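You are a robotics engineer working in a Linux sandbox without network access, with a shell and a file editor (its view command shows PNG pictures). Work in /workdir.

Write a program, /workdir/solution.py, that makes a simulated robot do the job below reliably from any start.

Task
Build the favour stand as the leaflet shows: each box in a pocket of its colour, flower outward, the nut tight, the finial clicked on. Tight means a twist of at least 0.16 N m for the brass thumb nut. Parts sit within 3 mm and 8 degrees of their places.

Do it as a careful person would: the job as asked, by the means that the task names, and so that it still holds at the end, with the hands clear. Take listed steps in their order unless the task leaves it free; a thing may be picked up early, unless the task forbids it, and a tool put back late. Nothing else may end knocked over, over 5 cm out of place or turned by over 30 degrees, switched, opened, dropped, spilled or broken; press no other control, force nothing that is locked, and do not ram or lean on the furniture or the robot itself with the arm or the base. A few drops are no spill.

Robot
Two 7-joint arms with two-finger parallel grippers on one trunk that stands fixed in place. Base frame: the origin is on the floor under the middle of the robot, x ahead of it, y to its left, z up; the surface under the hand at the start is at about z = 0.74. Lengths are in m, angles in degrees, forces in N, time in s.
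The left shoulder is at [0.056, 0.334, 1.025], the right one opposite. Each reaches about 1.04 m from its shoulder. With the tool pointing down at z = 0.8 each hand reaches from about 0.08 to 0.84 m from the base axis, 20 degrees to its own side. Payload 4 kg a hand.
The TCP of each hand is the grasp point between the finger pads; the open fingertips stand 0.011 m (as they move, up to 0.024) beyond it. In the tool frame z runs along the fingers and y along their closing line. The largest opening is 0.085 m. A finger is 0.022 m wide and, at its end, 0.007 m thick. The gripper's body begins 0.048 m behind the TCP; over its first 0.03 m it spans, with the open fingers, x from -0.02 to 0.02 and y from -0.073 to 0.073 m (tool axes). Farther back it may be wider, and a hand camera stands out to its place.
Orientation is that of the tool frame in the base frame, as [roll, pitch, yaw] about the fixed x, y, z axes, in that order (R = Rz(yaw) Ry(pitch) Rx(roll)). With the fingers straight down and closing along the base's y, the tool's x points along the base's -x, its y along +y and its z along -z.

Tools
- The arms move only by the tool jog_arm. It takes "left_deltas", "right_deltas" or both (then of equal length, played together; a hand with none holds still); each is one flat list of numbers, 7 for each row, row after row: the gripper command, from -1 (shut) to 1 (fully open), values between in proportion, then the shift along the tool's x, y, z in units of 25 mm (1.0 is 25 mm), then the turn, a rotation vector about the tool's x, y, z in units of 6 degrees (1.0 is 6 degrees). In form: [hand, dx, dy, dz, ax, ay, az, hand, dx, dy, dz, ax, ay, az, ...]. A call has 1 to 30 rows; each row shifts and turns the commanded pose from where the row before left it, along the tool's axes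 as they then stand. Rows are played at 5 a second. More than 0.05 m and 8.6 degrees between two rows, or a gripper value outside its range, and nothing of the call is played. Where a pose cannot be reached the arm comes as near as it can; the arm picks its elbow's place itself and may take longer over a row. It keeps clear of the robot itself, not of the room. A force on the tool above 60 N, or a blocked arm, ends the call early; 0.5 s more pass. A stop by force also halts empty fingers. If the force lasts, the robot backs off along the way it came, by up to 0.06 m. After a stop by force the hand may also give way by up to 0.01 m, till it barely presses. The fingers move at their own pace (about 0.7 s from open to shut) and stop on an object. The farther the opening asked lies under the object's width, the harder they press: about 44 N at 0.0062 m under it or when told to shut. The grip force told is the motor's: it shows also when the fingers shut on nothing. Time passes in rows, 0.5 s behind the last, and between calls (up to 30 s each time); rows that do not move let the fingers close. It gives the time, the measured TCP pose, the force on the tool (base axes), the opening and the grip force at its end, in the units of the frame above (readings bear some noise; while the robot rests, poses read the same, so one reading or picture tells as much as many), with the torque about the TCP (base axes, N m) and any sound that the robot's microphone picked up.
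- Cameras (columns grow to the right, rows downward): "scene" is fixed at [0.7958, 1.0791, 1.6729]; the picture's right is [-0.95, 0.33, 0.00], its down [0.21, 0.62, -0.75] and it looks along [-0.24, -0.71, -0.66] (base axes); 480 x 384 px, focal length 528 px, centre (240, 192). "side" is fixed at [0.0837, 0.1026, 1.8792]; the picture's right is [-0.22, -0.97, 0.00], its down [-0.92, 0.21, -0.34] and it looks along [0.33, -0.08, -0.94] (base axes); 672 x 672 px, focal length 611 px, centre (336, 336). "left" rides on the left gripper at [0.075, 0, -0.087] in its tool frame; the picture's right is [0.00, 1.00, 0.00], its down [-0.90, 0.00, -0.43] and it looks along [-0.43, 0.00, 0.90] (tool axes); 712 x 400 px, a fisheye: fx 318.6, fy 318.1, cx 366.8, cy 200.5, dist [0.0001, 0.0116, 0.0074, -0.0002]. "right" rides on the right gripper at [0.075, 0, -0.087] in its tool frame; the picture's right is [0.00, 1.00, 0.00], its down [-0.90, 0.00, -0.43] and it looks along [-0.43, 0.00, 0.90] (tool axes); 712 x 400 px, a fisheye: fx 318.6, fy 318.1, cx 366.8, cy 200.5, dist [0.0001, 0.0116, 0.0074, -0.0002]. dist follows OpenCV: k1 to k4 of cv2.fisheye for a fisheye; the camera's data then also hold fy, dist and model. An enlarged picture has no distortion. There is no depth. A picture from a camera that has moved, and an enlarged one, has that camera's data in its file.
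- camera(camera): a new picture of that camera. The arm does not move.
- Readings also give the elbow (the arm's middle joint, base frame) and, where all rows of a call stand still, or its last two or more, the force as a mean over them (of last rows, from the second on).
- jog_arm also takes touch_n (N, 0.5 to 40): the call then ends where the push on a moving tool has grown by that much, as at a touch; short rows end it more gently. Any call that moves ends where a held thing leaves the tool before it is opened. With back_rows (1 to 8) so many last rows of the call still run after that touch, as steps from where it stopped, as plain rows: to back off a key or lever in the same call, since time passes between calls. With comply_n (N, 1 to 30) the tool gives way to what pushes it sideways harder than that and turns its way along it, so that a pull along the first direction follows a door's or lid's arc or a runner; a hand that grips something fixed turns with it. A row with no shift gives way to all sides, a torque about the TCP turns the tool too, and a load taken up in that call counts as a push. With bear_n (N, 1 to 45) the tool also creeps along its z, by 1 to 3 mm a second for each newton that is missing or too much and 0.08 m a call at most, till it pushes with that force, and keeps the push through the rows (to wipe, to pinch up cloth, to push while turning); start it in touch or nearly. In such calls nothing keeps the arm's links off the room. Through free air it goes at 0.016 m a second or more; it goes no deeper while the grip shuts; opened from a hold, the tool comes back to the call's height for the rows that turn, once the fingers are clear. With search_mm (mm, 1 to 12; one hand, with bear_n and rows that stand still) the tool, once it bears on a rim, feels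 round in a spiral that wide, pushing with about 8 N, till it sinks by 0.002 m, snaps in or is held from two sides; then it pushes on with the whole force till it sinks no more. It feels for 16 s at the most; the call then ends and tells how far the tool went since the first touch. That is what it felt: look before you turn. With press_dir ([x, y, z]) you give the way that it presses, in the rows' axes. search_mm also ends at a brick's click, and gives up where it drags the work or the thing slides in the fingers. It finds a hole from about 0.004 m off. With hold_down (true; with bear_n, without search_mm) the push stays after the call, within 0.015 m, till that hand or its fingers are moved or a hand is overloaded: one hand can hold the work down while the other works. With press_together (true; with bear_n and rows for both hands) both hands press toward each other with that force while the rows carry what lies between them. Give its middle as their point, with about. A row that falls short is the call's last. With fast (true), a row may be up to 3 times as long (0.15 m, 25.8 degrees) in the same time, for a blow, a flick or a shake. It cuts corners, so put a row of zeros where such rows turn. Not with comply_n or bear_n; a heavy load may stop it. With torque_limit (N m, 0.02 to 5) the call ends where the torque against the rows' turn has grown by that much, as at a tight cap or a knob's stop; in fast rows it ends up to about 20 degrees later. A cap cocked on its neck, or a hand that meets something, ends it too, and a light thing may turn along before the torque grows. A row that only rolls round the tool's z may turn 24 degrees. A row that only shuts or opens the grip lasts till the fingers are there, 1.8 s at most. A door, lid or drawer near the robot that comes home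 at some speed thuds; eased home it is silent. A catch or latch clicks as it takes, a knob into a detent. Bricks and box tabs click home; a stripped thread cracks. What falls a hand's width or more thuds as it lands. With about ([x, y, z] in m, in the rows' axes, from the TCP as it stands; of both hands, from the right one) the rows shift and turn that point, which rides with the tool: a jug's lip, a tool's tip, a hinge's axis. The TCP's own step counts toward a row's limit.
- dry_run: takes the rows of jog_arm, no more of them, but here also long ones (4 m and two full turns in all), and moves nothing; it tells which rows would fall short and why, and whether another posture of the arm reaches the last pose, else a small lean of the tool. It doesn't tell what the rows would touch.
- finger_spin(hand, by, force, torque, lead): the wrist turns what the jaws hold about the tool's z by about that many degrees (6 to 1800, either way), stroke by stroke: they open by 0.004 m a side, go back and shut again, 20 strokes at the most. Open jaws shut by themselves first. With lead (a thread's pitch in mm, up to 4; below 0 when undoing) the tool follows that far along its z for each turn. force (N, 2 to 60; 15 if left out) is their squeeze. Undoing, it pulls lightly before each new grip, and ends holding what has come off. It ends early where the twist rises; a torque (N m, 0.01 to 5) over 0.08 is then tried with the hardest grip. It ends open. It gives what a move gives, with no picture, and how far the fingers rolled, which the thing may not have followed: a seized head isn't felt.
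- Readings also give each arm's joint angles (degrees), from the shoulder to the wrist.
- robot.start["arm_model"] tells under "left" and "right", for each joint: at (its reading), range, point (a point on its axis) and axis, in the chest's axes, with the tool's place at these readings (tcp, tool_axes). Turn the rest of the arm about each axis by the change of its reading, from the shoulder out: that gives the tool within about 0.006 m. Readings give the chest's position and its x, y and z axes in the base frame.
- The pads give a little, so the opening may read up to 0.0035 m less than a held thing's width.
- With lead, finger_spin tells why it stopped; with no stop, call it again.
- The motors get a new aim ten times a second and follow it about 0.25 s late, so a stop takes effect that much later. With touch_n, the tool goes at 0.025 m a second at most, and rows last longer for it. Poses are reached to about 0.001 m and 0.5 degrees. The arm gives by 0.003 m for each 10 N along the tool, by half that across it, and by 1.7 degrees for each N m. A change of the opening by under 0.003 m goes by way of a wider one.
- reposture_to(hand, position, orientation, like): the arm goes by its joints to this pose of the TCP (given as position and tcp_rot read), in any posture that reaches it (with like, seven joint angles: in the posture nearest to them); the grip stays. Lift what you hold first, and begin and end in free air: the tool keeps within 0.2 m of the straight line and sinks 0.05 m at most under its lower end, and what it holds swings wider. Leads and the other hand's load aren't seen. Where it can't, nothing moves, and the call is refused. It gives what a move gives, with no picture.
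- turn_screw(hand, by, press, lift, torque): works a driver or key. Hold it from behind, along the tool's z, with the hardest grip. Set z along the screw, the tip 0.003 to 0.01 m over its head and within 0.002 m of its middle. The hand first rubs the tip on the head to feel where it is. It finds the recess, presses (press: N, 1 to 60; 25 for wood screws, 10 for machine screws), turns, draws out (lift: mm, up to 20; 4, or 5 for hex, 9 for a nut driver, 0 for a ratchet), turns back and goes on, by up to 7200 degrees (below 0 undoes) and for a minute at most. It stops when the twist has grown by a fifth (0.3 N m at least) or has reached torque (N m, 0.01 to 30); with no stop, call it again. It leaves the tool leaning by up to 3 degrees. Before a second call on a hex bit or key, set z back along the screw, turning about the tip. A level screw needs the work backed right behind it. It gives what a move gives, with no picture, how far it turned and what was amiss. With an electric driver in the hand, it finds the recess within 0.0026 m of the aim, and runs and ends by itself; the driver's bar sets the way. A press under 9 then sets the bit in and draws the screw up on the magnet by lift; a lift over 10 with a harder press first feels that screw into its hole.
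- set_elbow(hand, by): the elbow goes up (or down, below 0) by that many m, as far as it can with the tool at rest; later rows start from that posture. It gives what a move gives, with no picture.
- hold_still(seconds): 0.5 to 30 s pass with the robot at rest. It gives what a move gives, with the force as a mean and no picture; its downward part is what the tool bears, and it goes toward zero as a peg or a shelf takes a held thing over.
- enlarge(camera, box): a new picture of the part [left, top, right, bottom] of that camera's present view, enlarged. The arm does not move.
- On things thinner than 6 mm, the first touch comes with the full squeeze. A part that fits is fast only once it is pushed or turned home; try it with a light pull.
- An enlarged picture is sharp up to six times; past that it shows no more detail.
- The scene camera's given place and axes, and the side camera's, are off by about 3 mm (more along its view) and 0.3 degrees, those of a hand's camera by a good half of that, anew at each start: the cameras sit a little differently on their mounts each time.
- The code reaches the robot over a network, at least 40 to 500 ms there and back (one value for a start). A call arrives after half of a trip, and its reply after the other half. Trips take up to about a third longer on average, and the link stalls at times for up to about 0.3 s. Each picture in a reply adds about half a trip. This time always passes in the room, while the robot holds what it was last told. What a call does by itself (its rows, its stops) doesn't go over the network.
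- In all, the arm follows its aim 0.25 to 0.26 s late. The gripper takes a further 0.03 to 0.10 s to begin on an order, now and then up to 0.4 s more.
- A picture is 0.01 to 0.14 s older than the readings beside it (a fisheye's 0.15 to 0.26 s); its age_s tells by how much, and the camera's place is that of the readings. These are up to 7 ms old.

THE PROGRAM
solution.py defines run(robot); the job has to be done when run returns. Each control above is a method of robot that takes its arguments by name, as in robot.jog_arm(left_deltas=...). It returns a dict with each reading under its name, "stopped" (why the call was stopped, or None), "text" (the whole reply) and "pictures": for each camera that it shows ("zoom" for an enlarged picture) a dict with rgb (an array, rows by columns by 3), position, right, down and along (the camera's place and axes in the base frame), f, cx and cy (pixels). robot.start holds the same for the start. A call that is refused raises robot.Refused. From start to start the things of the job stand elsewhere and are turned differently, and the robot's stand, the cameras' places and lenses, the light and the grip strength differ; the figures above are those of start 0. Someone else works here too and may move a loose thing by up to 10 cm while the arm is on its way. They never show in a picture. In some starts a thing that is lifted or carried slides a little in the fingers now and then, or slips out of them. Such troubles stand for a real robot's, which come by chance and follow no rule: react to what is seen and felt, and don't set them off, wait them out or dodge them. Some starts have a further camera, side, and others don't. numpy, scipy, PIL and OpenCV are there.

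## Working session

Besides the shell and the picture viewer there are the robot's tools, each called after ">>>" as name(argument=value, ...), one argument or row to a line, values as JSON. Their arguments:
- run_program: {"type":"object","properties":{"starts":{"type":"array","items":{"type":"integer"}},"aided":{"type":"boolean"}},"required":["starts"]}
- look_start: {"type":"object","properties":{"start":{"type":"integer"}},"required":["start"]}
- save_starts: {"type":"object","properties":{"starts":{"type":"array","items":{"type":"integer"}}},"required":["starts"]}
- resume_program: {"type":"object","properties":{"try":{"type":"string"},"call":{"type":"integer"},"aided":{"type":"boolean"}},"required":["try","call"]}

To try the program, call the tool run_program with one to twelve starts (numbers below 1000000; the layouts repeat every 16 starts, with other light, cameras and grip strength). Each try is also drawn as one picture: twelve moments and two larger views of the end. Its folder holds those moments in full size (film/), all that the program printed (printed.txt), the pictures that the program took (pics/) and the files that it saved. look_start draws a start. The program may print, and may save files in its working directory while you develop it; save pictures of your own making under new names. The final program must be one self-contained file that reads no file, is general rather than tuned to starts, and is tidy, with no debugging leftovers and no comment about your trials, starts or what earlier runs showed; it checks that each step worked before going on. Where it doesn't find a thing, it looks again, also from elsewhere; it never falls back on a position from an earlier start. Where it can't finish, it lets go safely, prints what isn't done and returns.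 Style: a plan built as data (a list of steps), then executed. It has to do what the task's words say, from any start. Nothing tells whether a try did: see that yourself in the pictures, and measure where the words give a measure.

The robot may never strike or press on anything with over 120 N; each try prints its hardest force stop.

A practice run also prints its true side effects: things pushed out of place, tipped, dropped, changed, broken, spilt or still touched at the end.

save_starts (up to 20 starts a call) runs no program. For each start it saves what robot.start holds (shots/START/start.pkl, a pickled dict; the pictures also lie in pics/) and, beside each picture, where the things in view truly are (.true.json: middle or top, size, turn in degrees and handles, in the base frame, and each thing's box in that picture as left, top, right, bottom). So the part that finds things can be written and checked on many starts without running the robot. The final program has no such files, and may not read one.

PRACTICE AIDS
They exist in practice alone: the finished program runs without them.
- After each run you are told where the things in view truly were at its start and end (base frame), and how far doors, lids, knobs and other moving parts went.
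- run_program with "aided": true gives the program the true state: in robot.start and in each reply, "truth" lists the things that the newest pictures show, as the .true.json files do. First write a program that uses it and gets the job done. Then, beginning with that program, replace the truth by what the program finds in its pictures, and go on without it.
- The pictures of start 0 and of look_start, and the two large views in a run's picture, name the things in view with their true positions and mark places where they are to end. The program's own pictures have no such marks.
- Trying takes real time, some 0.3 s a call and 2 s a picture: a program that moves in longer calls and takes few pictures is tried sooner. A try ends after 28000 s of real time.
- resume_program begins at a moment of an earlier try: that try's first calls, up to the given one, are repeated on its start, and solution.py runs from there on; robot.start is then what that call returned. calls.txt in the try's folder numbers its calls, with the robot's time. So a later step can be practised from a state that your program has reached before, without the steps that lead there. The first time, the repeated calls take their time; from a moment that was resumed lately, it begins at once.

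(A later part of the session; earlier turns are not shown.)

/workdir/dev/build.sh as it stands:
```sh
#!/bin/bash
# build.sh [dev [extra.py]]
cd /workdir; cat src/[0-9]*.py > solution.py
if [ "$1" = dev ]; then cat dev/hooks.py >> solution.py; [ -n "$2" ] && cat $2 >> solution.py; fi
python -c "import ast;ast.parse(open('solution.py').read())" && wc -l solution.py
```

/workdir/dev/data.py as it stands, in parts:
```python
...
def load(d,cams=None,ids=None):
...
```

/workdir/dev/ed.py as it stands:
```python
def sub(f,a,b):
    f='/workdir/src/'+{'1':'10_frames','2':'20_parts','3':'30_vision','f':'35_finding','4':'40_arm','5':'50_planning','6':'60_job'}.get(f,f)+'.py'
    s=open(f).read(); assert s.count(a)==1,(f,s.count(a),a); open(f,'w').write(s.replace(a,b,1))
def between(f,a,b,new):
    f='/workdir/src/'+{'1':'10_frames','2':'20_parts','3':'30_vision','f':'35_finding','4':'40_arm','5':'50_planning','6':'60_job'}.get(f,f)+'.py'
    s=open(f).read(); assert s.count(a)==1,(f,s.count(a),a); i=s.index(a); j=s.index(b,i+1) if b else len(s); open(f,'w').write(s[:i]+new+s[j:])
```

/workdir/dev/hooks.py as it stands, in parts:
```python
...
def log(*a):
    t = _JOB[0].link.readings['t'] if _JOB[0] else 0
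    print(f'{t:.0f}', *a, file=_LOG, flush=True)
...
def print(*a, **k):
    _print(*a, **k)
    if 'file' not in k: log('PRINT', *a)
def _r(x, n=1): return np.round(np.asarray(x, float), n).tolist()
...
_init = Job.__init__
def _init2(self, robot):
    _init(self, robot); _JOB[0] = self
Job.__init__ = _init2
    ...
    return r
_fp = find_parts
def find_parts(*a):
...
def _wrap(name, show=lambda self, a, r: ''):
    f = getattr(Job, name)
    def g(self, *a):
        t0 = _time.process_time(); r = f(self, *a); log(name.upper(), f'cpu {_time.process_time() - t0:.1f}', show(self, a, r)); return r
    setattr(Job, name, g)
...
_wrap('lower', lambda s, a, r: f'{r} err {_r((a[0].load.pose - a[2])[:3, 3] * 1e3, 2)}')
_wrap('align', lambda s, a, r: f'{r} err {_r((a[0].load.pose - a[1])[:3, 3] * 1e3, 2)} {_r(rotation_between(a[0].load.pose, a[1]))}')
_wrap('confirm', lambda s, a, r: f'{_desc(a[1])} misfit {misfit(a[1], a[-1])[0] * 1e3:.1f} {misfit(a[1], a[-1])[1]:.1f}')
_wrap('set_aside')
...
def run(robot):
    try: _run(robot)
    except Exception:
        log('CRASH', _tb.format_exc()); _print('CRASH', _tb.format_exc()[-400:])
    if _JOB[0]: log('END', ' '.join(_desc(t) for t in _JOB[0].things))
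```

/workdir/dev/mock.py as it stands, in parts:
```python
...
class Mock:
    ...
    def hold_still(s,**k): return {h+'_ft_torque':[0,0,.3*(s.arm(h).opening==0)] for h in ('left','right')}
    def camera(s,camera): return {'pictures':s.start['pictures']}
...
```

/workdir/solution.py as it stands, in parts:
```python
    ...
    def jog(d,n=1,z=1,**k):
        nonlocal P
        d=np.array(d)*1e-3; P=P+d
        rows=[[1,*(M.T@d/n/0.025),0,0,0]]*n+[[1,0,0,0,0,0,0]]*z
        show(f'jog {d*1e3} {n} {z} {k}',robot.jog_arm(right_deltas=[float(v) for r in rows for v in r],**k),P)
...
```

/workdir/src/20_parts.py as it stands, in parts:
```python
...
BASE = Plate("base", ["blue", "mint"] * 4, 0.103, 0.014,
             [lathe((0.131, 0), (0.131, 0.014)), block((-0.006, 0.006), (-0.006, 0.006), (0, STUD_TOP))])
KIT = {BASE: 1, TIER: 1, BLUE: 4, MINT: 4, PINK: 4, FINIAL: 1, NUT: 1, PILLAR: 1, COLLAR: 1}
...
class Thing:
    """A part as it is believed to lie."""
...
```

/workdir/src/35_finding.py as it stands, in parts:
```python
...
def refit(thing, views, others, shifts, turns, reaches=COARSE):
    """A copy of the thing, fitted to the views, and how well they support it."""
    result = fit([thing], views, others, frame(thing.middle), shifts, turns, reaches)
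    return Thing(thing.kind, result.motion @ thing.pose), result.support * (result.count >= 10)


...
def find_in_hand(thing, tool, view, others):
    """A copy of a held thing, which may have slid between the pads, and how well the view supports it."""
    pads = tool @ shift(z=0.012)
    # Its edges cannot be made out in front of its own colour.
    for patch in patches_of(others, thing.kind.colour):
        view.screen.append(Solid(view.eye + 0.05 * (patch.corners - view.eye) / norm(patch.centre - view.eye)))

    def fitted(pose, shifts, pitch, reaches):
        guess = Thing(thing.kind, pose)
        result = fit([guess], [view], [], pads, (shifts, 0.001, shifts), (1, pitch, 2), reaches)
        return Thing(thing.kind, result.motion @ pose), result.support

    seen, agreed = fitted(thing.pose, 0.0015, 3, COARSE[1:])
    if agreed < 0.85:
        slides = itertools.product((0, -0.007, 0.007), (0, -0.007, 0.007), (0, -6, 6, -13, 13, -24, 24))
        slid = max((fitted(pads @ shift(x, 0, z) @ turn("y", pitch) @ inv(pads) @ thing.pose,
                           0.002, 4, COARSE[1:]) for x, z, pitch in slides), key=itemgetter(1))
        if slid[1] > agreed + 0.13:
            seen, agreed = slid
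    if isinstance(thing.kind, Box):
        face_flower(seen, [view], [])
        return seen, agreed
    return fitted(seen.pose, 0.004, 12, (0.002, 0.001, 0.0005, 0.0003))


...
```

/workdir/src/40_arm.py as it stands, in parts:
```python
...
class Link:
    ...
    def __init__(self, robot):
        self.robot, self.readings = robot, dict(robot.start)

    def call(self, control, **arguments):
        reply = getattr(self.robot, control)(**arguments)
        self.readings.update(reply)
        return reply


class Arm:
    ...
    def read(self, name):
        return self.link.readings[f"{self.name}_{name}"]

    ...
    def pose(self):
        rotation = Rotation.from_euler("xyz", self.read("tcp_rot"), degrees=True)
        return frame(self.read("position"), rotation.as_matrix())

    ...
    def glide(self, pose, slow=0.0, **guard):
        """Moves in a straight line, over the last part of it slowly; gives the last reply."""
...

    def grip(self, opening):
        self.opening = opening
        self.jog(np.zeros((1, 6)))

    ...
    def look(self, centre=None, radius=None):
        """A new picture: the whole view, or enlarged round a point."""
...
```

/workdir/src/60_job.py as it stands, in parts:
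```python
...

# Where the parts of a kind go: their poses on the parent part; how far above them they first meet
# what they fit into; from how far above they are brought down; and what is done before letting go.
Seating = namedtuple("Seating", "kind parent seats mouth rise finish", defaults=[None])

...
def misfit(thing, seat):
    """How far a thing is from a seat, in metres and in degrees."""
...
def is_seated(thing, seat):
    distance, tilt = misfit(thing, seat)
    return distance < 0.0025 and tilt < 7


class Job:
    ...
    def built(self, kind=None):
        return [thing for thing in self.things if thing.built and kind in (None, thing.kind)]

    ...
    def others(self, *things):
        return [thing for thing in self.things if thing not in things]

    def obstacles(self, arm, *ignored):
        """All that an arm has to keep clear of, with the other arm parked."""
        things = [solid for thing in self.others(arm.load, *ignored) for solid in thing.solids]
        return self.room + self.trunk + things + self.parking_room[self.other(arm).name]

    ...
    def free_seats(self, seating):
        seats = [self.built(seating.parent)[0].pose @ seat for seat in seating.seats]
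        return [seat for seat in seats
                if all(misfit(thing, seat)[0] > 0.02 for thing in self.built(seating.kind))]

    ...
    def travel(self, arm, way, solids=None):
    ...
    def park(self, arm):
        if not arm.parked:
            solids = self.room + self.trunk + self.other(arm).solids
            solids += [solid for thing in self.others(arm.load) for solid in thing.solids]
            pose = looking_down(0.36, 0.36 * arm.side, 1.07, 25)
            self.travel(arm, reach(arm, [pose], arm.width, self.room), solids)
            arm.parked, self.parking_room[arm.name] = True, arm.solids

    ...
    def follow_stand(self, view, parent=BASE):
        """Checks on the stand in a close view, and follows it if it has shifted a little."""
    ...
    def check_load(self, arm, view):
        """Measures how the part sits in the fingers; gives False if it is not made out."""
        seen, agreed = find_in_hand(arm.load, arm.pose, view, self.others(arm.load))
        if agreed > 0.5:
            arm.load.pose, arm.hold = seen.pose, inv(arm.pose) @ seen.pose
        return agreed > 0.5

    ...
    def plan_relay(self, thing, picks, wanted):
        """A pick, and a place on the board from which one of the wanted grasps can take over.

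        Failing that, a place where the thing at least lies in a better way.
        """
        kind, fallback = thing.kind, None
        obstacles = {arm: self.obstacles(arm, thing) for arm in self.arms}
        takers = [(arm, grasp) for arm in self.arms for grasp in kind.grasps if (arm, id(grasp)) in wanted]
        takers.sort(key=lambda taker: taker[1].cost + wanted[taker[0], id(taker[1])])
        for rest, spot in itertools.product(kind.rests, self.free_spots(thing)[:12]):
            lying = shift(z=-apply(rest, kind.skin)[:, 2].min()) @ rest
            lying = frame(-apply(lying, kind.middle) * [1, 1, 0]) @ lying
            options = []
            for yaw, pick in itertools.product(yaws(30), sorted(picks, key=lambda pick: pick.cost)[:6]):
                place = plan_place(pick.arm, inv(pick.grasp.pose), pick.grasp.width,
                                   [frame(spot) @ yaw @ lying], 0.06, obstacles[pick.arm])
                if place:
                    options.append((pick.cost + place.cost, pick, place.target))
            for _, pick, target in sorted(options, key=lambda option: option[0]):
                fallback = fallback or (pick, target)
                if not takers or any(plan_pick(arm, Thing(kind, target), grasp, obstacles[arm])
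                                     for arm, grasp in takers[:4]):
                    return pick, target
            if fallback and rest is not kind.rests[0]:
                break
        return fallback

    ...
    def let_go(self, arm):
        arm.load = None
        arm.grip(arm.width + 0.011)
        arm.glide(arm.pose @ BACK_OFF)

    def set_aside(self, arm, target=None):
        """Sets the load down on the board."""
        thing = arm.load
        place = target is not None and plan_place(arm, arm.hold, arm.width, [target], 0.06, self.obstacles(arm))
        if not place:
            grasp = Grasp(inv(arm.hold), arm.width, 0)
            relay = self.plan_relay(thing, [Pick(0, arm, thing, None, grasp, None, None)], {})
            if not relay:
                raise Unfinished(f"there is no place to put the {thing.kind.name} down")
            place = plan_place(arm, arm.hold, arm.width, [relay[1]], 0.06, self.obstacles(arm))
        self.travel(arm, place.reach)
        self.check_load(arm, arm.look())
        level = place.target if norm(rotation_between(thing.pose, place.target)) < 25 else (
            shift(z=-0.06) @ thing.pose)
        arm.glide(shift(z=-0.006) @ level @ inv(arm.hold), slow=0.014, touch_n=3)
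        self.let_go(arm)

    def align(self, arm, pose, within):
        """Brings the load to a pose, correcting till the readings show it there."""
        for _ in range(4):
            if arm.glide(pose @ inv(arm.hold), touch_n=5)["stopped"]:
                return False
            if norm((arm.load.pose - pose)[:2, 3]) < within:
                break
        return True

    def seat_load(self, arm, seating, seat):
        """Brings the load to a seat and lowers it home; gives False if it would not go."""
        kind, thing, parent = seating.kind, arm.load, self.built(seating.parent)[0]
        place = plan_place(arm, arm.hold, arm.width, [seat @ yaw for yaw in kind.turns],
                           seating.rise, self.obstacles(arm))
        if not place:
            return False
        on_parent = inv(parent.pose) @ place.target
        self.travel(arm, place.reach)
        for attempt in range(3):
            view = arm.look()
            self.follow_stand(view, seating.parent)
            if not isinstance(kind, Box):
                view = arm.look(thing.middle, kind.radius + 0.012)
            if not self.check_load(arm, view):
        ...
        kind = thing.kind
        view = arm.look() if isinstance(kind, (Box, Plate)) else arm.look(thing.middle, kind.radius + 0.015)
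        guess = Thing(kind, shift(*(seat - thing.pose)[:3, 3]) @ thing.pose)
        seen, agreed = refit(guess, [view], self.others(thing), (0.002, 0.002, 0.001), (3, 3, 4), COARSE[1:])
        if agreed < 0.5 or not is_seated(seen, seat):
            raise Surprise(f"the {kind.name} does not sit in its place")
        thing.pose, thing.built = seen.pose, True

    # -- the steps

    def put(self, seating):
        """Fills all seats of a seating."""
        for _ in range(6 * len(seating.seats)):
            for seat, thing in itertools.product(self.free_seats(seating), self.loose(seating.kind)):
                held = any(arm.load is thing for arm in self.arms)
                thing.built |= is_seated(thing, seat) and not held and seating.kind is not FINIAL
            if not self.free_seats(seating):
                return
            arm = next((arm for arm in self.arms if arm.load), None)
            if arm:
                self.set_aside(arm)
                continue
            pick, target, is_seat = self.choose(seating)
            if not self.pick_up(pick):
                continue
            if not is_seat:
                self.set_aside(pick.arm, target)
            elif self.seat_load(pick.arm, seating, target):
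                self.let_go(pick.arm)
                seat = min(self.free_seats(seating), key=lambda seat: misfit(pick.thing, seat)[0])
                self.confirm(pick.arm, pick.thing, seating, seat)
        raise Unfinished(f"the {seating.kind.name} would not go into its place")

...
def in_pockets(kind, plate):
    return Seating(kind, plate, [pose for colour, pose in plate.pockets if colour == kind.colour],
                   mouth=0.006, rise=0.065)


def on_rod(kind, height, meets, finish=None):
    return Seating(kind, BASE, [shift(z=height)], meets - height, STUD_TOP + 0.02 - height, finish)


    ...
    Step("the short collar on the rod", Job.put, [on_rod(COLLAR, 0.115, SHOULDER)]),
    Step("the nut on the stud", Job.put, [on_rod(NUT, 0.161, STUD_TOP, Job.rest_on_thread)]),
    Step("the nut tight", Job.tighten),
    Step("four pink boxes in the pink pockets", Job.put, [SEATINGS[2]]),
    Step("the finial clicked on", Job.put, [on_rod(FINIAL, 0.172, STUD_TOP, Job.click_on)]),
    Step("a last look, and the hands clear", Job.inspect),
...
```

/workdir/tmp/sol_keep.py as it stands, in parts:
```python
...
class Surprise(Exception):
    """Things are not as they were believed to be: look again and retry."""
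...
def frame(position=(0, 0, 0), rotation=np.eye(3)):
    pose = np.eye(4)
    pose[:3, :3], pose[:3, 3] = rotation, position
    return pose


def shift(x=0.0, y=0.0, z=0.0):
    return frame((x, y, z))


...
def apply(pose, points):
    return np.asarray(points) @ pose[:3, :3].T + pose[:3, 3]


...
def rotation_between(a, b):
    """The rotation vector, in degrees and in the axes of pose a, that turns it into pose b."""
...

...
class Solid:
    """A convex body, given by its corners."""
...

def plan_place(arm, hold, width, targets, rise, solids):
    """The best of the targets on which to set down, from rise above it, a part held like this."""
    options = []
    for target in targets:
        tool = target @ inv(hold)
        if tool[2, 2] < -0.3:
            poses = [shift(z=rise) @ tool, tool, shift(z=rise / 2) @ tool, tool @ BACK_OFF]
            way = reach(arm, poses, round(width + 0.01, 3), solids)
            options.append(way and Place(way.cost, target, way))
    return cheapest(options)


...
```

View /workdir/tmp/m.png

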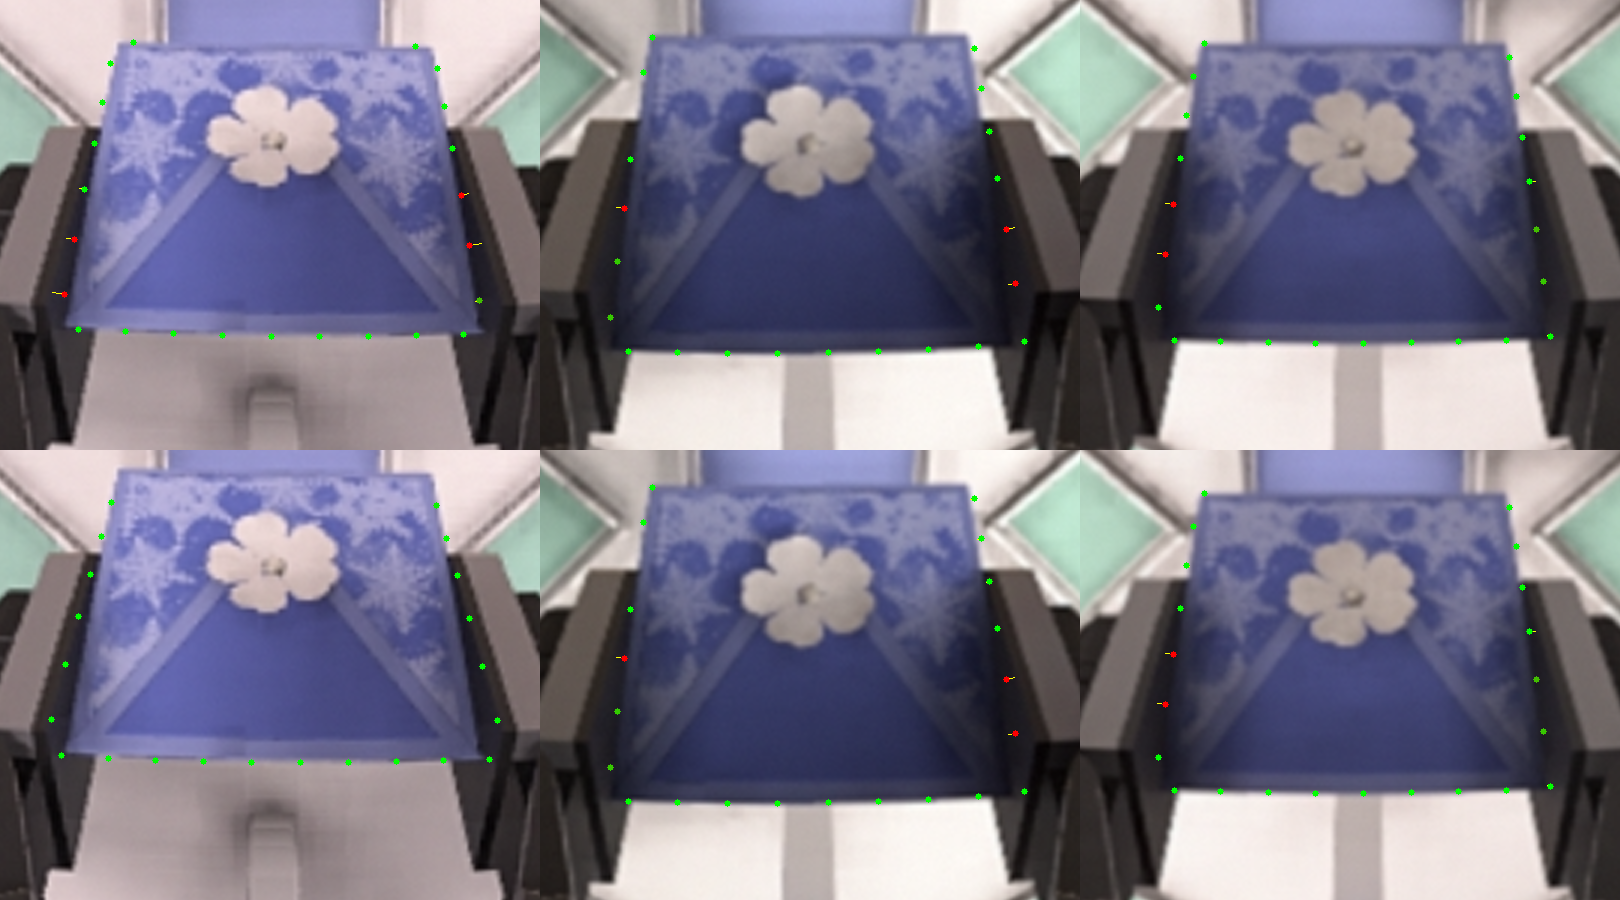

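```bash
cd /workdir; cat > tmp/ed2.py <<'E'
from ed import *
sub('f','    if agreed < 0.85:\n        slides','    if agreed < (0.75 if isinstance(thing.kind, Box) else 0.88):\n        slides')
sub('f','        if slid[1] > agreed + 0.13:','        if slid[1] > agreed + 0.08:')
sub('6','''    return distance < 0.0025 and tilt < 7''','''    return distance < 0.003 and tilt < 7''')
sub('4','''        self.robot, self.readings = robot, dict(robot.start)
''','''        self.robot, self.readings = robot, dict(robot.start)
        self.clicks = 0  # how many have been heard
''')
sub('4','''        self.readings.update(reply)
''','''        self.readings.update(reply)
        self.clicks += "snap" in str(reply.get("heard"))
''')
sub('5','''def plan_place(''','''def plan_lay(arm, hold, width, target, solids):
    """A way to lay a held part on the board; the last bit of it is left to touch."""
    return plan_place(arm, hold, width, [shift(z=0.004) @ target], 0.055, solids)


def plan_place(''')
sub('6','''                place = plan_place(pick.arm, inv(pick.grasp.pose), pick.grasp.width,
                                   [frame(spot) @ yaw @ lying], 0.06, obstacles[pick.arm])
                if place:
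                    options.append((pick.cost + place.cost, pick, place.target))
''','''                target = frame(spot) @ yaw @ lying
                place = plan_lay(pick.arm, inv(pick.grasp.pose), pick.grasp.width, target, obstacles[pick.arm])
                if place:
                    options.append((pick.cost + place.cost, pick, target))
''')
between('6','    def set_aside','    # -- the steps','''    def set_aside(self, arm, target=None):
        """Sets the load down on the board."""
        thing = arm.load
        place = target is not None and plan_lay(arm, arm.hold, arm.width, target, self.obstacles(arm))
        if not place:
            grasp = Grasp(inv(arm.hold), arm.width, 0)
            relay = self.plan_relay(thing, [Pick(0, arm, thing, None, grasp, None, None)], {})
            place = relay and plan_lay(arm, arm.hold, arm.width, relay[1], self.obstacles(arm))
        if place:
            self.travel(arm, place.reach)
            self.check_load(arm, arm.look())
        else:
            self.park(arm)
        depth = apply(arm.pose, arm.skin)[:, 2].min() - TABLE_TOP + 0.003
        goal = shift(z=-depth) @ arm.aim
        if place and norm(rotation_between(thing.pose, place.target)) < 25:
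            goal = shift(z=-0.012) @ place.target @ inv(arm.hold)
        arm.glide(goal, slow=0.018, touch_n=3)
        self.let_go(arm)

    def seat_load(self, arm, seating, seat):
        """Brings the load to a seat and lowers it home; gives False if it would not go."""
        kind, thing, parent = seating.kind, arm.load, self.built(seating.parent)[0]
        place = plan_place(arm, arm.hold, arm.width, [seat @ yaw for yaw in kind.turns],
                           seating.rise, self.obstacles(arm))
        if not place:
            return False
        on_parent = inv(parent.pose) @ place.target
        self.travel(arm, place.reach)
        for _ in range(3):
            view = arm.look()
            self.follow_stand(view, seating.parent)
            if not isinstance(kind, Box):
                view = arm.look(thing.middle, kind.radius + 0.012)
            target = parent.pose @ on_parent
            if not (self.check_load(arm, view) and norm(rotation_between(thing.pose, target)) < 30
                    and plan_place(arm, arm.hold, arm.width, [target], seating.rise, self.obstacles(arm))):
                return False
            above = shift(z=seating.rise) @ target @ inv(arm.hold)
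            arm.glide(above)
            if self.lower(arm, seating, target):
                return True
            arm.glide(shift(z=(above - arm.pose)[2, 3]) @ arm.pose)
        return False

    def lower(self, arm, seating, target):
        """Lowers the load, feeling for the way in if it stops short of its seat."""
        def height():
            return arm.load.pose[2, 3] - target[2, 3]

        def is_stopped_above(level, slow):
            return arm.glide(shift(z=level) @ target @ inv(arm.hold), slow=slow, touch_n=4)["stopped"]

        if seating.mouth > 0.015 and is_stopped_above(seating.mouth - 0.006, 0.012):
            arm.feel_in(6)
            if height() > seating.mouth - 0.003:
                return False
            target = shift(*(arm.load.pose - target)[:2, 3]) @ target
        if seating.kind is FINIAL:
            clicks = self.link.clicks
            is_stopped_above(-0.003, 0.016)
            if self.link.clicks == clicks:
                arm.feel_in(12)
            return self.link.clicks > clicks or self.resists_pull(arm)
        is_stopped_above(-0.004, 0.014)
        return height() < seating.slack

    def resists_pull(self, arm):
        step = [*(0.0003 * arm.pose[2, :3]), 0, 0, 0]
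        return bool(arm.jog([step] * 20, touch_n=2.5)["stopped"]) and arm.read("contact_force")[2] < -1

    def confirm(self, arm, thing, seating):
        """Looks whether a part that has been let go sits in its seat."""
        kind = thing.kind
        seat = min(self.free_seats(seating), key=lambda seat: misfit(thing, seat)[0])
        view = arm.look() if isinstance(kind, (Box, Plate)) else arm.look(thing.middle, kind.radius + 0.015)
        guess = Thing(kind, shift(*(seat - thing.pose)[:3, 3]) @ thing.pose)
        play = ((0.002, 0.002, 0.001), (3, 3, 4)) if isinstance(kind, Box) else ((0.0007, 0.0007, 0.001), (1, 1, 4))
        seen, agreed = refit(guess, [view], self.others(thing), *play, COARSE[1:])
        if agreed > 0.5 and is_seated(seen, seat):
            thing.pose, thing.built = seen.pose, True
        elif kind is FINIAL:  # it has been heard or felt to hold
            thing.built = True
        else:
            raise Surprise(f"the {kind.name} does not sit in its place")

''')
sub('6','''                seat = min(self.free_seats(seating), key=lambda seat: misfit(pick.thing, seat)[0])
                self.confirm(pick.arm, pick.thing, seating, seat)
''','''                self.confirm(pick.arm, pick.thing, seating)
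''')
sub('6','''# Where the parts of a kind go: their poses on the parent part; how far above them they first meet
# what they fit into; from how far above they are brought down; and what is done before letting go.
Seating = namedtuple("Seating", "kind parent seats mouth rise finish", defaults=[None])''',
'''# Where the parts of a kind go: their poses on the parent part; how far above them they first meet
# what they fit into; from how far above they are brought down; and how far above they may be let go.
Seating = namedtuple("Seating", "kind parent seats mouth rise slack")''')
sub('6','mouth=0.006, rise=0.065)','mouth=0.006, rise=0.065, slack=0.0025)')
sub('6','''def on_rod(kind, height, meets, finish=None):
    return Seating(kind, BASE, [shift(z=height)], meets - height, STUD_TOP + 0.02 - height, finish)''',
'''def on_rod(kind, height, meets):
    return Seating(kind, BASE, [shift(z=height)], mouth=meets - height, rise=STUD_TOP + 0.02 - height,
                   slack=0.005 if kind is NUT else 0.012)''')
sub('6',', STUD_TOP, Job.rest_on_thread)',', STUD_TOP)')
sub('6',', STUD_TOP, Job.click_on)',', STUD_TOP)')
sub('4','''    def grip(self''','''    def feel_in(self, force):
        """Bears down with the load and feels round for the way in."""
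        self.jog(np.zeros((4, 6)), bear_n=force, search_mm=3, press_dir=(-self.pose[2, :3]).tolist())

    def grip(self''')
E
dev/py tmp/ed2.py; python - <<'E'
s=open('/workdir/dev/hooks.py').read()
s=s.replace("""_wrap('align', lambda s, a, r: f'{r} err {_r((a[0].load.pose - a[1])[:3, 3] * 1e3, 2)} {_r(rotation_between(a[0].load.pose, a[1]))}')\n""","")
s=s.replace("""misfit {misfit(a[1], a[-1])[0] * 1e3:.1f} {misfit(a[1], a[-1])[1]:.1f}')""","""misfit {_r(min(misfit(a[1], s.built(a[2].parent)[0].pose @ x) for x in a[2].seats) * np.array([1e3, 1]))}')""")
s=s.replace("""_fp = find_parts""","""_fh = find_in_hand
def find_in_hand(thing, tool, view, others):
    _QUIET[0] = 1; r = _fh(thing, tool, view, others); _QUIET[0] = 0
    pads = tool @ shift(z=0.012); m = inv(pads) @ r[0].pose @ inv(thing.pose) @ pads
    log('   hand', thing.kind.name, view.id, _r(m[:3, 3] * 1e3), _r(rotation_between(np.eye(4), m)), 'sup', round(r[1], 2)); return r
_fp = find_parts""")
open('/workdir/dev/hooks.py','w').write(s)
E
cat > dev/resume.py <<'E'
#!/usr/bin/env python
# resume.py RUN ZID : builds solution.py that continues from the state saved with that picture; prints the call
import pickle,sys,base64,zlib,subprocess,numpy as np
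d,i=sys.argv[1],int(sys.argv[2])
z=pickle.load(open(f'/workdir/runs/{d}/z{i:03d}.pkl','rb'))
n=int(d.split('start')[1].split('_')[0])
try: start=pickle.load(open(f'/workdir/runs/{d}/start.pkl','rb'))
except FileNotFoundError: start=pickle.load(open(f'/workdir/shots/{n}/start.pkl','rb'))
start['pictures']={h:dict(start['pictures'][h],rgb=np.zeros_like(start['pictures'][h]['rgb'])) for h in ('left','right')}
blob=base64.b64encode(zlib.compress(pickle.dumps((start,z['state'],z['call'])))).decode()
open('/workdir/tmp/extra.py','w').write(f'''
import base64 as _b, zlib as _z
_START, _ST, _CALLS[0] = _pk.loads(_z.decompress(_b.b64decode("{blob}")))
_N[0] = 200
_init3 = Job.__init__
def _init4(self, robot):
    class R: start = _START
    _init3(self, R); self.link.robot = robot
    self.link.readings.update(robot.start); self.link.readings.update(robot.hold_still(seconds=0.5))
    K = {{k.name: k for k in KIT}}
    self.things = [Thing(K[n], p, b) for n, p, b in _ST['things']]
    self.board, self.room, self.twist, self.up_to_date = _ST['board'], [Solid(c) for c in _ST['room']], _ST['twist'], True
    for a in self.arms:
        s = _ST['arms'][a.name]; a.camera.mount, a.camera.white, a.hold, a.opening, a.parked = s['mount'], s['white'], s['hold'], s['opening'], s['parked']
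        a.load = None if s['load'] is None else self.things[s['load']]; a.aim = a.pose
        self.parking_room[a.name] = a.solids if a.parked else []
Job.__init__ = _init4
''')
subprocess.run(['/workdir/dev/build.sh','dev','tmp/extra.py']); print('call',z['call'],z['tag'])
E
chmod +x dev/resume.py; python - <<'E'
s=open('/workdir/dev/hooks.py').read()
s=s.replace("    _init(self, robot); _JOB[0] = self","    _pk.dump({k: v for k, v in robot.start.items()}, open('start.pkl', 'wb')); _init(self, robot); _JOB[0] = self")
open('/workdir/dev/hooks.py','w').write(s)
E
grep -n "pic .*confirm" runs/015_start1/log.txt | tail -3; dev/resume.py 015_start1 59
```

```text
432:471    pic 54 put/confirm
467:508    pic 59 put/confirm
501:540    pic 64 put/confirm
1979 solution.py
call 265 put/confirm
```

```bash
cd /workdir; dev/resume.py 015_start1 60
```

```text
1979 solution.py
call 268 put/pick_up
```

>>> resume_program(
  try="015_start1",
  call=268,
  aided=true,
)

```text
start 1: the program ran to its end; ended at 1821 s after 510 calls; force stops 0; side effects: none; picture: runs/017_start1/film.png
truly, at the start (base frame, m): favour stand base middle [0.415, -0.06, 0.838], turned -90.0 degrees; upper tier middle [0.56, -0.313, 0.761], turned -91.0 degrees; long pillar middle [0.494, -0.587, 0.777], turned 124.0 degrees; short collar middle [0.217, -0.457, 0.764], turned 98.0 degrees; small blue favour box middle [0.628, 0.208, 0.763], turned -88.0 degrees; small mint favour box middle [0.414, 0.192, 0.771], turned -26.0 degrees; small blue favour box middle [0.224, 0.345, 0.769], turned 32.0 degrees; small mint favour box middle [0.412, 0.251, 0.771], turned 10.0 degrees; small blue favour box middle [0.562, 0.284, 0.77], turned 138.0 degrees; small mint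 favour box middle [0.272, 0.204, 0.771], turned -44.0 degrees; small blue favour box middle [0.359, 0.319, 0.771], turned -159.0 degrees; small mint favour box middle [0.218, 0.087, 0.767], turned 87.0 degrees; small pink favour box middle [0.395, 0.419, 0.763], turned 49.0 degrees; small pink favour box middle [0.224, -0.358, 0.769], turned -7.0 degrees; small pink favour box middle [0.219, -0.122, 0.768], turned 121.0 degrees; small pink favour box middle [0.324, -0.282, 0.771], turned 30.0 degrees
truly, at the end (base frame, m): favour stand base middle [0.415, -0.06, 0.838], turned -90.0 degrees; upper tier middle [0.414, -0.06, 0.85], turned 2.0 degrees; long pillar middle [0.414, -0.06, 0.799], turned -66.0 degrees; short collar middle [0.415, -0.06, 0.883], turned 44.0 degrees; small blue favour box middle [0.517, -0.061, 0.785], turned 90.0 degrees; small mint favour box middle [0.488, -0.133, 0.785], turned 45.0 degrees; small blue favour box middle [0.414, -0.164, 0.785], turned 0.0 degrees; small mint favour box middle [0.341, -0.133, 0.785], turned -46.0 degrees; small blue favour box middle [0.415, 0.043, 0.785], turned 179.0 degrees; small mint favour box middle [0.342, 0.014, 0.785], turned -135.0 degrees; small blue favour box middle [0.311, -0.06, 0.785], turned -90.0 degrees; small mint favour box middle [0.487, 0.013, 0.785], turned 135.0 degrees; small pink favour box middle [0.412, -0.005, 0.866], turned -178.0 degrees; small pink favour box middle [0.416, -0.115, 0.866], turned 1.0 degrees; small pink favour box middle [0.358, -0.062, 0.866], turned -87.0 degrees; small pink favour box middle [0.469, -0.058, 0.866], turned 92.0 degrees
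The nut holds a twist of 0.42 N m.
Looking again: a box does not sit in its pocket.
Looking again: a box does not sit in its pocket.
Looking again: a box does not sit in its pocket.
Looking again: a box does not sit in its pocket.
Looking again: a box does not sit in its pocket.
Looking again: a box does not sit in its pocket.
Looking again: a box does not sit in its pocket.
Looking again: a box does not sit in its pocket.
Looking again: a box does not sit in its pocket.
Looking again: a box does not sit in its pocket.
Looking again: a box does not sit in its pocket.
Looking again: a box does not sit in its pocket.
Not done: a last look, and the hands clear.
```

```bash
cd /workdir; W=200 dev/lg 017_start1 0 620 v | cut -c1-230 | head -70
```

```text
514 CHOOSE right nut[0.5154,-0.4773,0.7533]t0.0y86 grasp 0 cost 5.1 open 0.046 -> [0.414,-0.061,0.91] True
516 . 269 repo r [0.5154,-0.4772,0.8342] [-0.0,0.1,0.2] 2 [-19,36,-2,97,1,46,147] F [0.5,0.3,0.0] Tz -0.02 w 0.0454 0.2 
517 . 270 jog_ r 1 [0.5154,-0.4771,0.834] [-19,36,-2,97,1,46,147] F [0.1,-0.4,0.0] Tz 0.0 w 0.0454 0.0 
517 fit nut 1 [203] d [1.57,-0.58,0.75] [-1.0,-0.8,-11.0] sup 0.89 28
517 fit nut 1 [203] d [0.32,-0.38,0.1] [-0.0,-0.0,-0.3] sup 0.94 28
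518 . 273 jog_ r 4 [0.5169,-0.478,0.8134] [-17,39,0,97,0,43,138] F [-0.6,-1.5,-0.4] Tz 0.0 w 0.0454 0.0 
521 . 274 jog_ r 4 {'touch_n': 5} [0.5159,-0.478,0.7735] [-18,43,0,99,0,37,138] F [-0.3,-0.3,-1.1] Tz 0.02 w 0.0454 0.0 
522 . 275 jog_ r 1 [0.516,-0.4779,0.7738] [-18,43,0,99,0,37,138] F [0.8,0.8,-0.1] Tz 0.0 w 0.029 27.1 
523 . 276 jog_ r 4 [0.5145,-0.4782,0.8337] [-18,36,0,97,0,45,137] F [0.7,-0.1,-0.5] Tz 0.04 w 0.029 28.2 
523 PICK_UP True nut[0.515,-0.479,0.813]t0.2y14
525 . 277 repo r [0.4504,-0.2619,0.9553] [-0.1,0.7,0.4] 2 [8,17,-2,103,0,59,131] F [0.6,0.0,-0.7] Tz -0.03 w 0.029 27.8 
527 . 278 repo r [0.4121,-0.0607,0.9754] [-0.8,0.3,0.4] 1 [36,22,-1,92,0,65,126] F [-0.6,0.3,-0.4] Tz -0.01 w 0.029 28.1 
527 fit base 12 [204] d [-0.3,0.44,-0.04] [0.0,-0.0,-0.1] sup 0.81 121
527 hand nut 205 [0.8,-0.7,-1.3] [0.3,-2.6,0.6] sup 0.94
529 . 281 jog_ r 2 [0.414,-0.0599,0.9734] [34,23,-1,90,-1,67,129] F [0.4,0.5,-1.0] Tz 0.0 w 0.029 27.6 
531 . 282 jog_ r 8 {'touch_n': 4} [0.4133,-0.0602,0.9547] [34,24,-2,93,-1,64,129] F [0.2,0.0,-0.3] Tz 0.01 w 0.029 27.5 stopped in row 5 (right hand): the force on the tool changed by as much as was a
538 . 283 jog_ r 4 {'bear_n': 6,'search_mm': 3} [0.4174,-0.0607,0.9349] [33,26,-2,94,-1,60,129] F [0.4,0.8,0.8] Tz -0.02 w 0.029 27.5 stopped in row 4 (right hand): it sank and bears again,or is held 
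539 . 284 jog_ r 4 {'touch_n': 4} [0.4174,-0.0607,0.9349] [33,26,-2,94,-1,61,129] F [-0.1,-0.7,0.3] Tz 0.04 w 0.029 27.9 stopped in row 3 (right hand): the force on the tool changed by as much as was 
539 LOWER True err [3.5,-0.5,0.7]
539 SEAT_LOAD True
540 . 285 jog_ r 1 [0.4174,-0.0608,0.9349] [33,26,-2,94,-1,61,129] F [0.3,0.2,0.0] Tz 0.0 w 0.0402 0.2 
542 . 286 jog_ r 5 [0.4199,-0.063,0.9939] [32,22,-3,87,0,70,129] F [-0.9,0.1,-0.4] Tz -0.01 w 0.0402 0.0 
542 fit nut 1 [206] d [2.93,0.15,0.61] [-0.4,-0.2,-0.1] sup 0.72 28
542 CONFIRM nut[0.4164,-0.0607,0.9154]t0.5y59 misfit [3.0,0.5]
543 . 288 repo r [0.4138,-0.0612,0.9764] [0.3,-0.4,0.3] 0 [36,22,0,92,0,65,127] F [0.4,0.4,-0.5] Tz -0.03 w 0.0402 0.1 
544 . 289 jog_ r 1 [0.4138,-0.061,0.9763] [36,22,0,92,0,65,127] F [0.7,0.2,0.3] Tz 0.04 w 0.0452 0.0 
544 fit base 13 [207] d [0.23,-0.09,-0.02] [-0.0,-0.0,0.0] sup 0.81 141
545 . 291 hold r [0.4138,-0.061,0.9763] [36,22,0,92,0,65,127] F [0.0,0.3,0.1] Tz -0.05 w 0.0452 0.0 
546 . 292 hold r [0.4138,-0.061,0.9763] [36,22,0,92,0,65,127] F [0.5,0.4,0.9] Tz 0.03 w 0.0452 0.0 
548 . 293 jog_ r 4 {'touch_n': 5} [0.4129,-0.0597,0.9376] [36,24,-1,96,0,59,126] F [-0.7,0.7,0.1] Tz -0.02 w 0.0452 0.0 
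550 . 294 jog_ r 1 [0.413,-0.0592,0.9379] [36,24,-1,96,0,59,126] F [0.5,1.1,-0.7] Tz -0.01 w 0.0286 7.8 
555 . 295 jog_ r 15 {'bear_n': 4,'torque_limit': 0.1} [0.4151,-0.0601,0.9359] [62,27,36,97,-18,61,-35] F [2.6,0.4,3.3] Tz 0.01 w 0.0294 7.9 
618 . 296 fing r [0.4147,-0.0601,0.9328] [79,39,70,98,-39,71,-175] F [0.3,0.5,0.6] Tz -0.01 w 0.0444 0.0 {'fingers rolled': 880.0,'strokes': 6}
```

View /workdir/runs/017_start1/film.png

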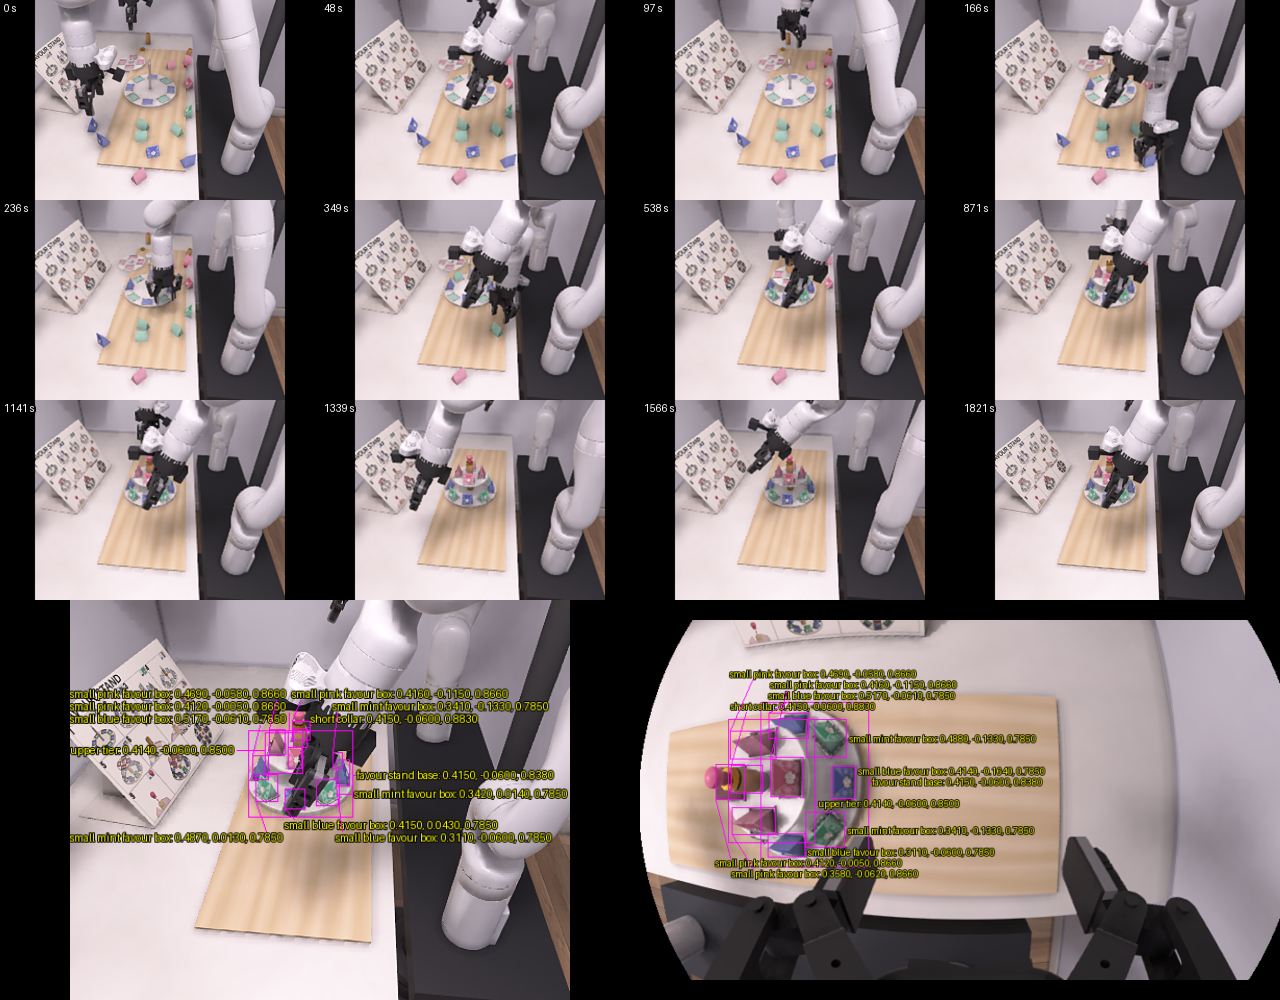

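```bash
cd /workdir; W=200 dev/lg 017_start1 618 760 v | cut -c1-210 | head -32; W=150 dev/lg 017_start1 760 990 | head -75
```

```text
618 . 296 fing r [0.4147,-0.0601,0.9328] [79,39,70,98,-39,71,-175] F [0.3,0.5,0.6] Tz -0.01 w 0.0444 0.0 {'fingers rolled': 880.0,'strokes': 6}
678 . 297 fing r [0.4151,-0.0599,0.9316] [80,39,70,98,-39,71,-175] F [-0.1,-0.2,0.2] Tz -0.02 w 0.044 0.0 {'fingers rolled': 720.0,'strokes': 5}
742 . 298 fing r [0.4141,-0.0599,0.9304] [52,25,21,97,-10,58,-32] F [-0.2,0.4,0.3] Tz 0.02 w 0.0444 0.1 the twist at the wrist rose to the torque asked for {'fingers rolled': 540.0,'strokes': 6}
743 . 299 jog_ r 1 [0.4141,-0.0599,0.9305] [52,25,21,97,-10,58,-32] F [0.2,-0.1,0.3] Tz 0.02 w 0.029 31.8 
744 . 300 jog_ r 2 [0.414,-0.0599,0.9305] [52,25,21,97,-10,58,-33] F [0.4,-0.1,0.4] Tz 0.44 w 0.029 31.8 
745 . 301 hold r [0.414,-0.0599,0.9305] [52,25,21,97,-10,58,-33] F [0.7,-0.7,-0.2] Tz 0.47 w 0.029 32.4 
746 . 302 hold r [0.414,-0.0599,0.9305] [52,25,21,97,-10,58,-33] F [-0.2,0.3,0.0] Tz 0.36 w 0.029 31.7 
747 . 303 jog_ r 1 [0.4141,-0.0593,0.9306] [52,25,21,97,-10,58,-33] F [0.7,-1.0,0.0] Tz 0.0 w 0.0452 0.0 
748 . 304 jog_ r 5 [0.4127,-0.0595,0.9911] [53,21,22,91,-8,68,-35] F [1.6,0.7,-1.3] Tz -0.01 w 0.0452 0.1 
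748 fit nut 1 [208] d [-0.63,0.37,1.31] [0.3,-0.1,0.6] sup 0.79 24
748 PRINT The nut holds a twist of 0.42 N m.
748 CHOOSE right pink box[0.2177,-0.1227,0.7687]t11.7y124 grasp 18 cost 2.9 open 0.062 -> [0.358,-0.061,0.844] True
753 . 306 repo r [0.2257,-0.1091,0.889] [-0.6,0.0,-0.2] 0 [52,18,0,119,0,54,-19] F [-0.8,0.6,0.7] Tz 0.01 w 0.0452 0.0 
754 . 307 repo r [0.2275,-0.1104,0.8395] [0.2,-0.4,0.3] 0 [52,24,0,122,0,45,-19] F [-1.3,0.1,0.2] Tz -0.03 w 0.0452 0.1 
755 . 308 jog_ r 1 [0.2274,-0.1095,0.8395] [52,24,0,122,0,45,-19] F [1.0,0.9,0.9] Tz 0.03 w 0.0626 0.1 
755 fit pink box 1 [209] d [0.15,0.38,0.3] [-0.4,-1.4,-4.5] sup 0.89 28
755 fit pink box 1 [209] d [-2.33,-1.04,0.01] [0.0,0.0,-5.0] sup 0.61 28
756 . 310 jog_ r 2 [0.2248,-0.1148,0.8209] [53,26,1,125,0,40,-23] F [-0.5,0.1,-0.3] Tz 0.01 w 0.0626 0.3 
759 . 311 jog_ r 4 {'touch_n': 5} [0.2189,-0.1209,0.7811] [53,32,1,128,0,31,-23] F [-0.3,-0.2,0.8] Tz 0.02 w 0.0626 0.1 
760 . 312 jog_ r 1 [0.2189,-0.1207,0.7813] [53,32,1,128,0,31,-23] F [0.2,-0.1,1.3] Tz -0.01 w 0.0461 8.7 
762 PICK_UP True pink box[0.2166,-0.1221,0.8297]t13.0y119
770 fit upper tier 1 [210] d [0.07,0.52,0.05] [0.0,-0.0,-0.0] sup 1.0 40
770 hand pink box 210 [0.9,-0.3,0.2] [0.0,-3.8,0.1] sup 0.94
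775 LOWER True err [-0.3,-0.09,-0.96]
775 SEAT_LOAD True
778 fit pink box 1 [211] d [-0.98,-0.25,-0.42] [-0.2,0.1,1.8] sup 0.95 20
778 CONFIRM pink box[0.3578,-0.0617,0.8663]t0.1y-87 misfit [1.2,1.8]
778 CHOOSE left pink box[0.3945,0.418,0.7629]t0.0y49 grasp 0 cost 3.4 open 0.062 -> [0.414,-0.004,0.844] True
792 fit pink box 1 [212] d [0.49,-0.1,0.3] [0.3,0.4,-0.6] sup 1.0 28
792 fit pink box 1 [212] d [0.08,-0.07,0.02] [0.0,0.0,-0.0] sup 1.0 28
798 PICK_UP True pink box[0.3937,0.416,0.8237]t0.1y49
806 fit upper tier 2 [213] d [-0.1,-0.89,0.04] [0.0,0.0,0.1] sup 0.98 58
806 hand pink box 213 [0.9,0.6,-0.8] [-0.2,-1.2,0.1] sup 1.0
811 LOWER True err [-0.5,-0.23,-0.5]
811 SEAT_LOAD True
814 fit pink box 1 [214] d [-0.32,-1.08,-0.51] [-0.3,-0.6,-0.2] sup 1.0 21
814 CONFIRM pink box[0.4126,-0.0054,0.8663]t0.6y-179 misfit [1.2,0.6]
814 CHOOSE right pink box[0.3232,-0.2823,0.7709]t0.0y30 grasp 18 cost 3.1 open 0.062 -> [0.47,-0.059,0.844] True
822 fit pink box 1 [215] d [0.46,0.27,-0.44] [0.6,0.6,-0.1] sup 1.0 28
822 fit pink box 1 [215] d [0.29,-0.4,-0.05] [0.0,0.0,-0.6] sup 0.98 28
828 PICK_UP True pink box[0.3233,-0.2823,0.8314]t0.1y30
832 fit upper tier 3 [216] d [-0.49,0.42,0.04] [0.0,0.0,0.0] sup 0.91 39
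832 hand pink box 216 [-0.3,-0.2,-1.5] [-0.2,-1.0,-0.2] sup 0.87
837 LOWER True err [-0.46,0.61,0.55]
837 SEAT_LOAD True
840 fit pink box 1 [217] d [-0.21,0.18,0.1] [-0.8,-0.8,0.6] sup 1.0 21
840 CONFIRM pink box[0.4701,-0.0584,0.8669]t1.3y92 misfit [0.4,1.5]
840 CHOOSE right pink box[0.2219,-0.3591,0.7682]t18.6y-7 grasp 10 cost 19.9 open 0.062 -> [0.415,-0.116,0.844] True
849 fit pink box 1 [218] d [0.09,-0.06,-0.34] [-2.2,3.9,1.8] sup 1.0 28
849 fit pink box 1 [218] d [3.23,-1.12,-0.02] [0.0,-0.0,4.6] sup 0.71 28
855 PICK_UP True pink box[0.2197,-0.3602,0.8285]t14.4y-5
855 REFUSED reposture_to it found no way there; nothing moved
876 fit upper tier 4 [219] d [1.42,-0.37,-0.02] [0.0,-0.0,-0.1] sup 0.91 43
876 hand pink box 219 [-1.0,-0.4,0.1] [0.5,1.5,-0.2] sup 1.0
881 LOWER True err [0.72,0.55,-2.29]
881 SEAT_LOAD True
884 fit pink box 1 [220] d [1.05,1.23,-0.13] [-1.1,-0.2,0.6] sup 0.9 20
884 CONFIRM pink box[0.4161,-0.1159,0.8667]t1.3y2 misfit [1.7,1.4]
884 CHOOSE right finial[0.2381,-0.3002,0.7633]t0.0y98 grasp 1 cost 7.2 open 0.041 -> [0.413,-0.062,0.921] True
893 fit finial 1 [222] d [1.18,-0.02,1.99] [0.2,-0.7,1.0] sup 0.99 28
893 fit finial 1 [222] d [-0.01,0.04,0.14] [0.0,-0.0,-0.3] sup 0.99 28
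899 PICK_UP True finial[0.2411,-0.3005,0.8229]t0.1y99
904 fit base 17 [223] d [1.0,0.5,0.03] [0.0,-0.0,0.3] sup 0.65 117
904 hand finial 224 [0.9,-1.2,-1.3] [0.1,3.9,-0.9] sup 1.0
910 LOWER True err [-0.89,1.02,0.77]
910 SEAT_LOAD True
912 fit finial 1 [225] d [0.17,1.04,1.29] [0.1,0.4,-0.8] sup 1.0 28
912 CONFIRM finial[0.4147,-0.0605,0.9374]t1.3y49 misfit [1.5,1.3]
928 fit base 18 [226,227,228] d [-0.52,0.14,-0.49] [-0.0,-0.0,0.2] sup 0.61 466
928 fit base 1 [226,227,228] d [1.99,0.41,1.68] [0.0,0.0,-0.2] sup 0.26 384
928 fit blue box 1 [226,227,228] d [-0.21,1.22,-0.3] [-0.9,-1.4,-0.9] sup 1.0 5
928 fit blue box 1 [226,227,228] d [-0.28,0.14,-2.03] [-3.3,0.3,0.8] sup 1.0 8
928 fit blue box 1 [226,227,228] d [0.28,0.29,-0.46] [-0.6,-1.8,-1.4] sup 0.95 23
928 fit blue box 1 [226,227,228] d [0.26,0.46,1.11] [0.5,0.7,-0.9] sup 0.92 37
928 fit mint box 1 [226,227,228] d [0.86,0.72,-0.16] [-0.1,-2.8,-0.5] sup 0.92 24
928 fit mint box 1 [226,227,228] d [-0.51,-0.04,0.47] [-1.8,0.9,-0.7] sup 0.97 31
928 fit mint box 1 [226,227,228] d [0.7,1.13,-0.2] [-2.0,-1.7,1.9] sup 1.0 9
928 fit mint box 1 [226,227,228] d [0.0,0.94,-0.09] [-0.8,1.3,-0.7] sup 1.0 9
928 fit pink box 1 [226,227,228] d [-1.56,0.8,-0.38] [-1.8,0.3,0.8] sup 0.9 33
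928 fit pink box 1 [226,227,228] d [-1.74,0.77,-0.35] [0.5,0.7,-0.1] sup 0.96 27
928 fit pink box 1 [226,227,228] d [0.06,-0.25,-0.11] [0.3,-0.4,-0.6] sup 0.92 26
928 fit pink box 1 [226,227,228] d [-1.47,-1.42,0.09] [1.9,-0.0,-1.3] sup 0.93 39
928 PRINT Looking again: a box does not sit in its pocket.
980 fit base 14 [229,230,231,232,233,234,235,236,237,238,239,240] d [-0.69,0.36,-0.29] [0.0,-0.0,0.3] sup 0.7 1615
980 fit base 1 [229,230,231,232,233,234,235,236,237,238,239,240] d [1.98,-0.17,1.9] [0.0,0.0,-0.1] sup 0.49 1064
980 fit base 14 [229,230,231,232,233,234,235,236,237,238,239,240] d [-0.29,-0.86,-0.81] [0.0,-0.0,0.1] sup 0.68 1613
980 FOUND 4 blue box[0.4141,0.0425,0.785]t1.0y-179 blue box[0.5163,-0.0612,0.7851]t0.5y89 mint box[0.3403,-0.1322,0.7848]t0.7y-45 mint box[0.4876,-0.1
```

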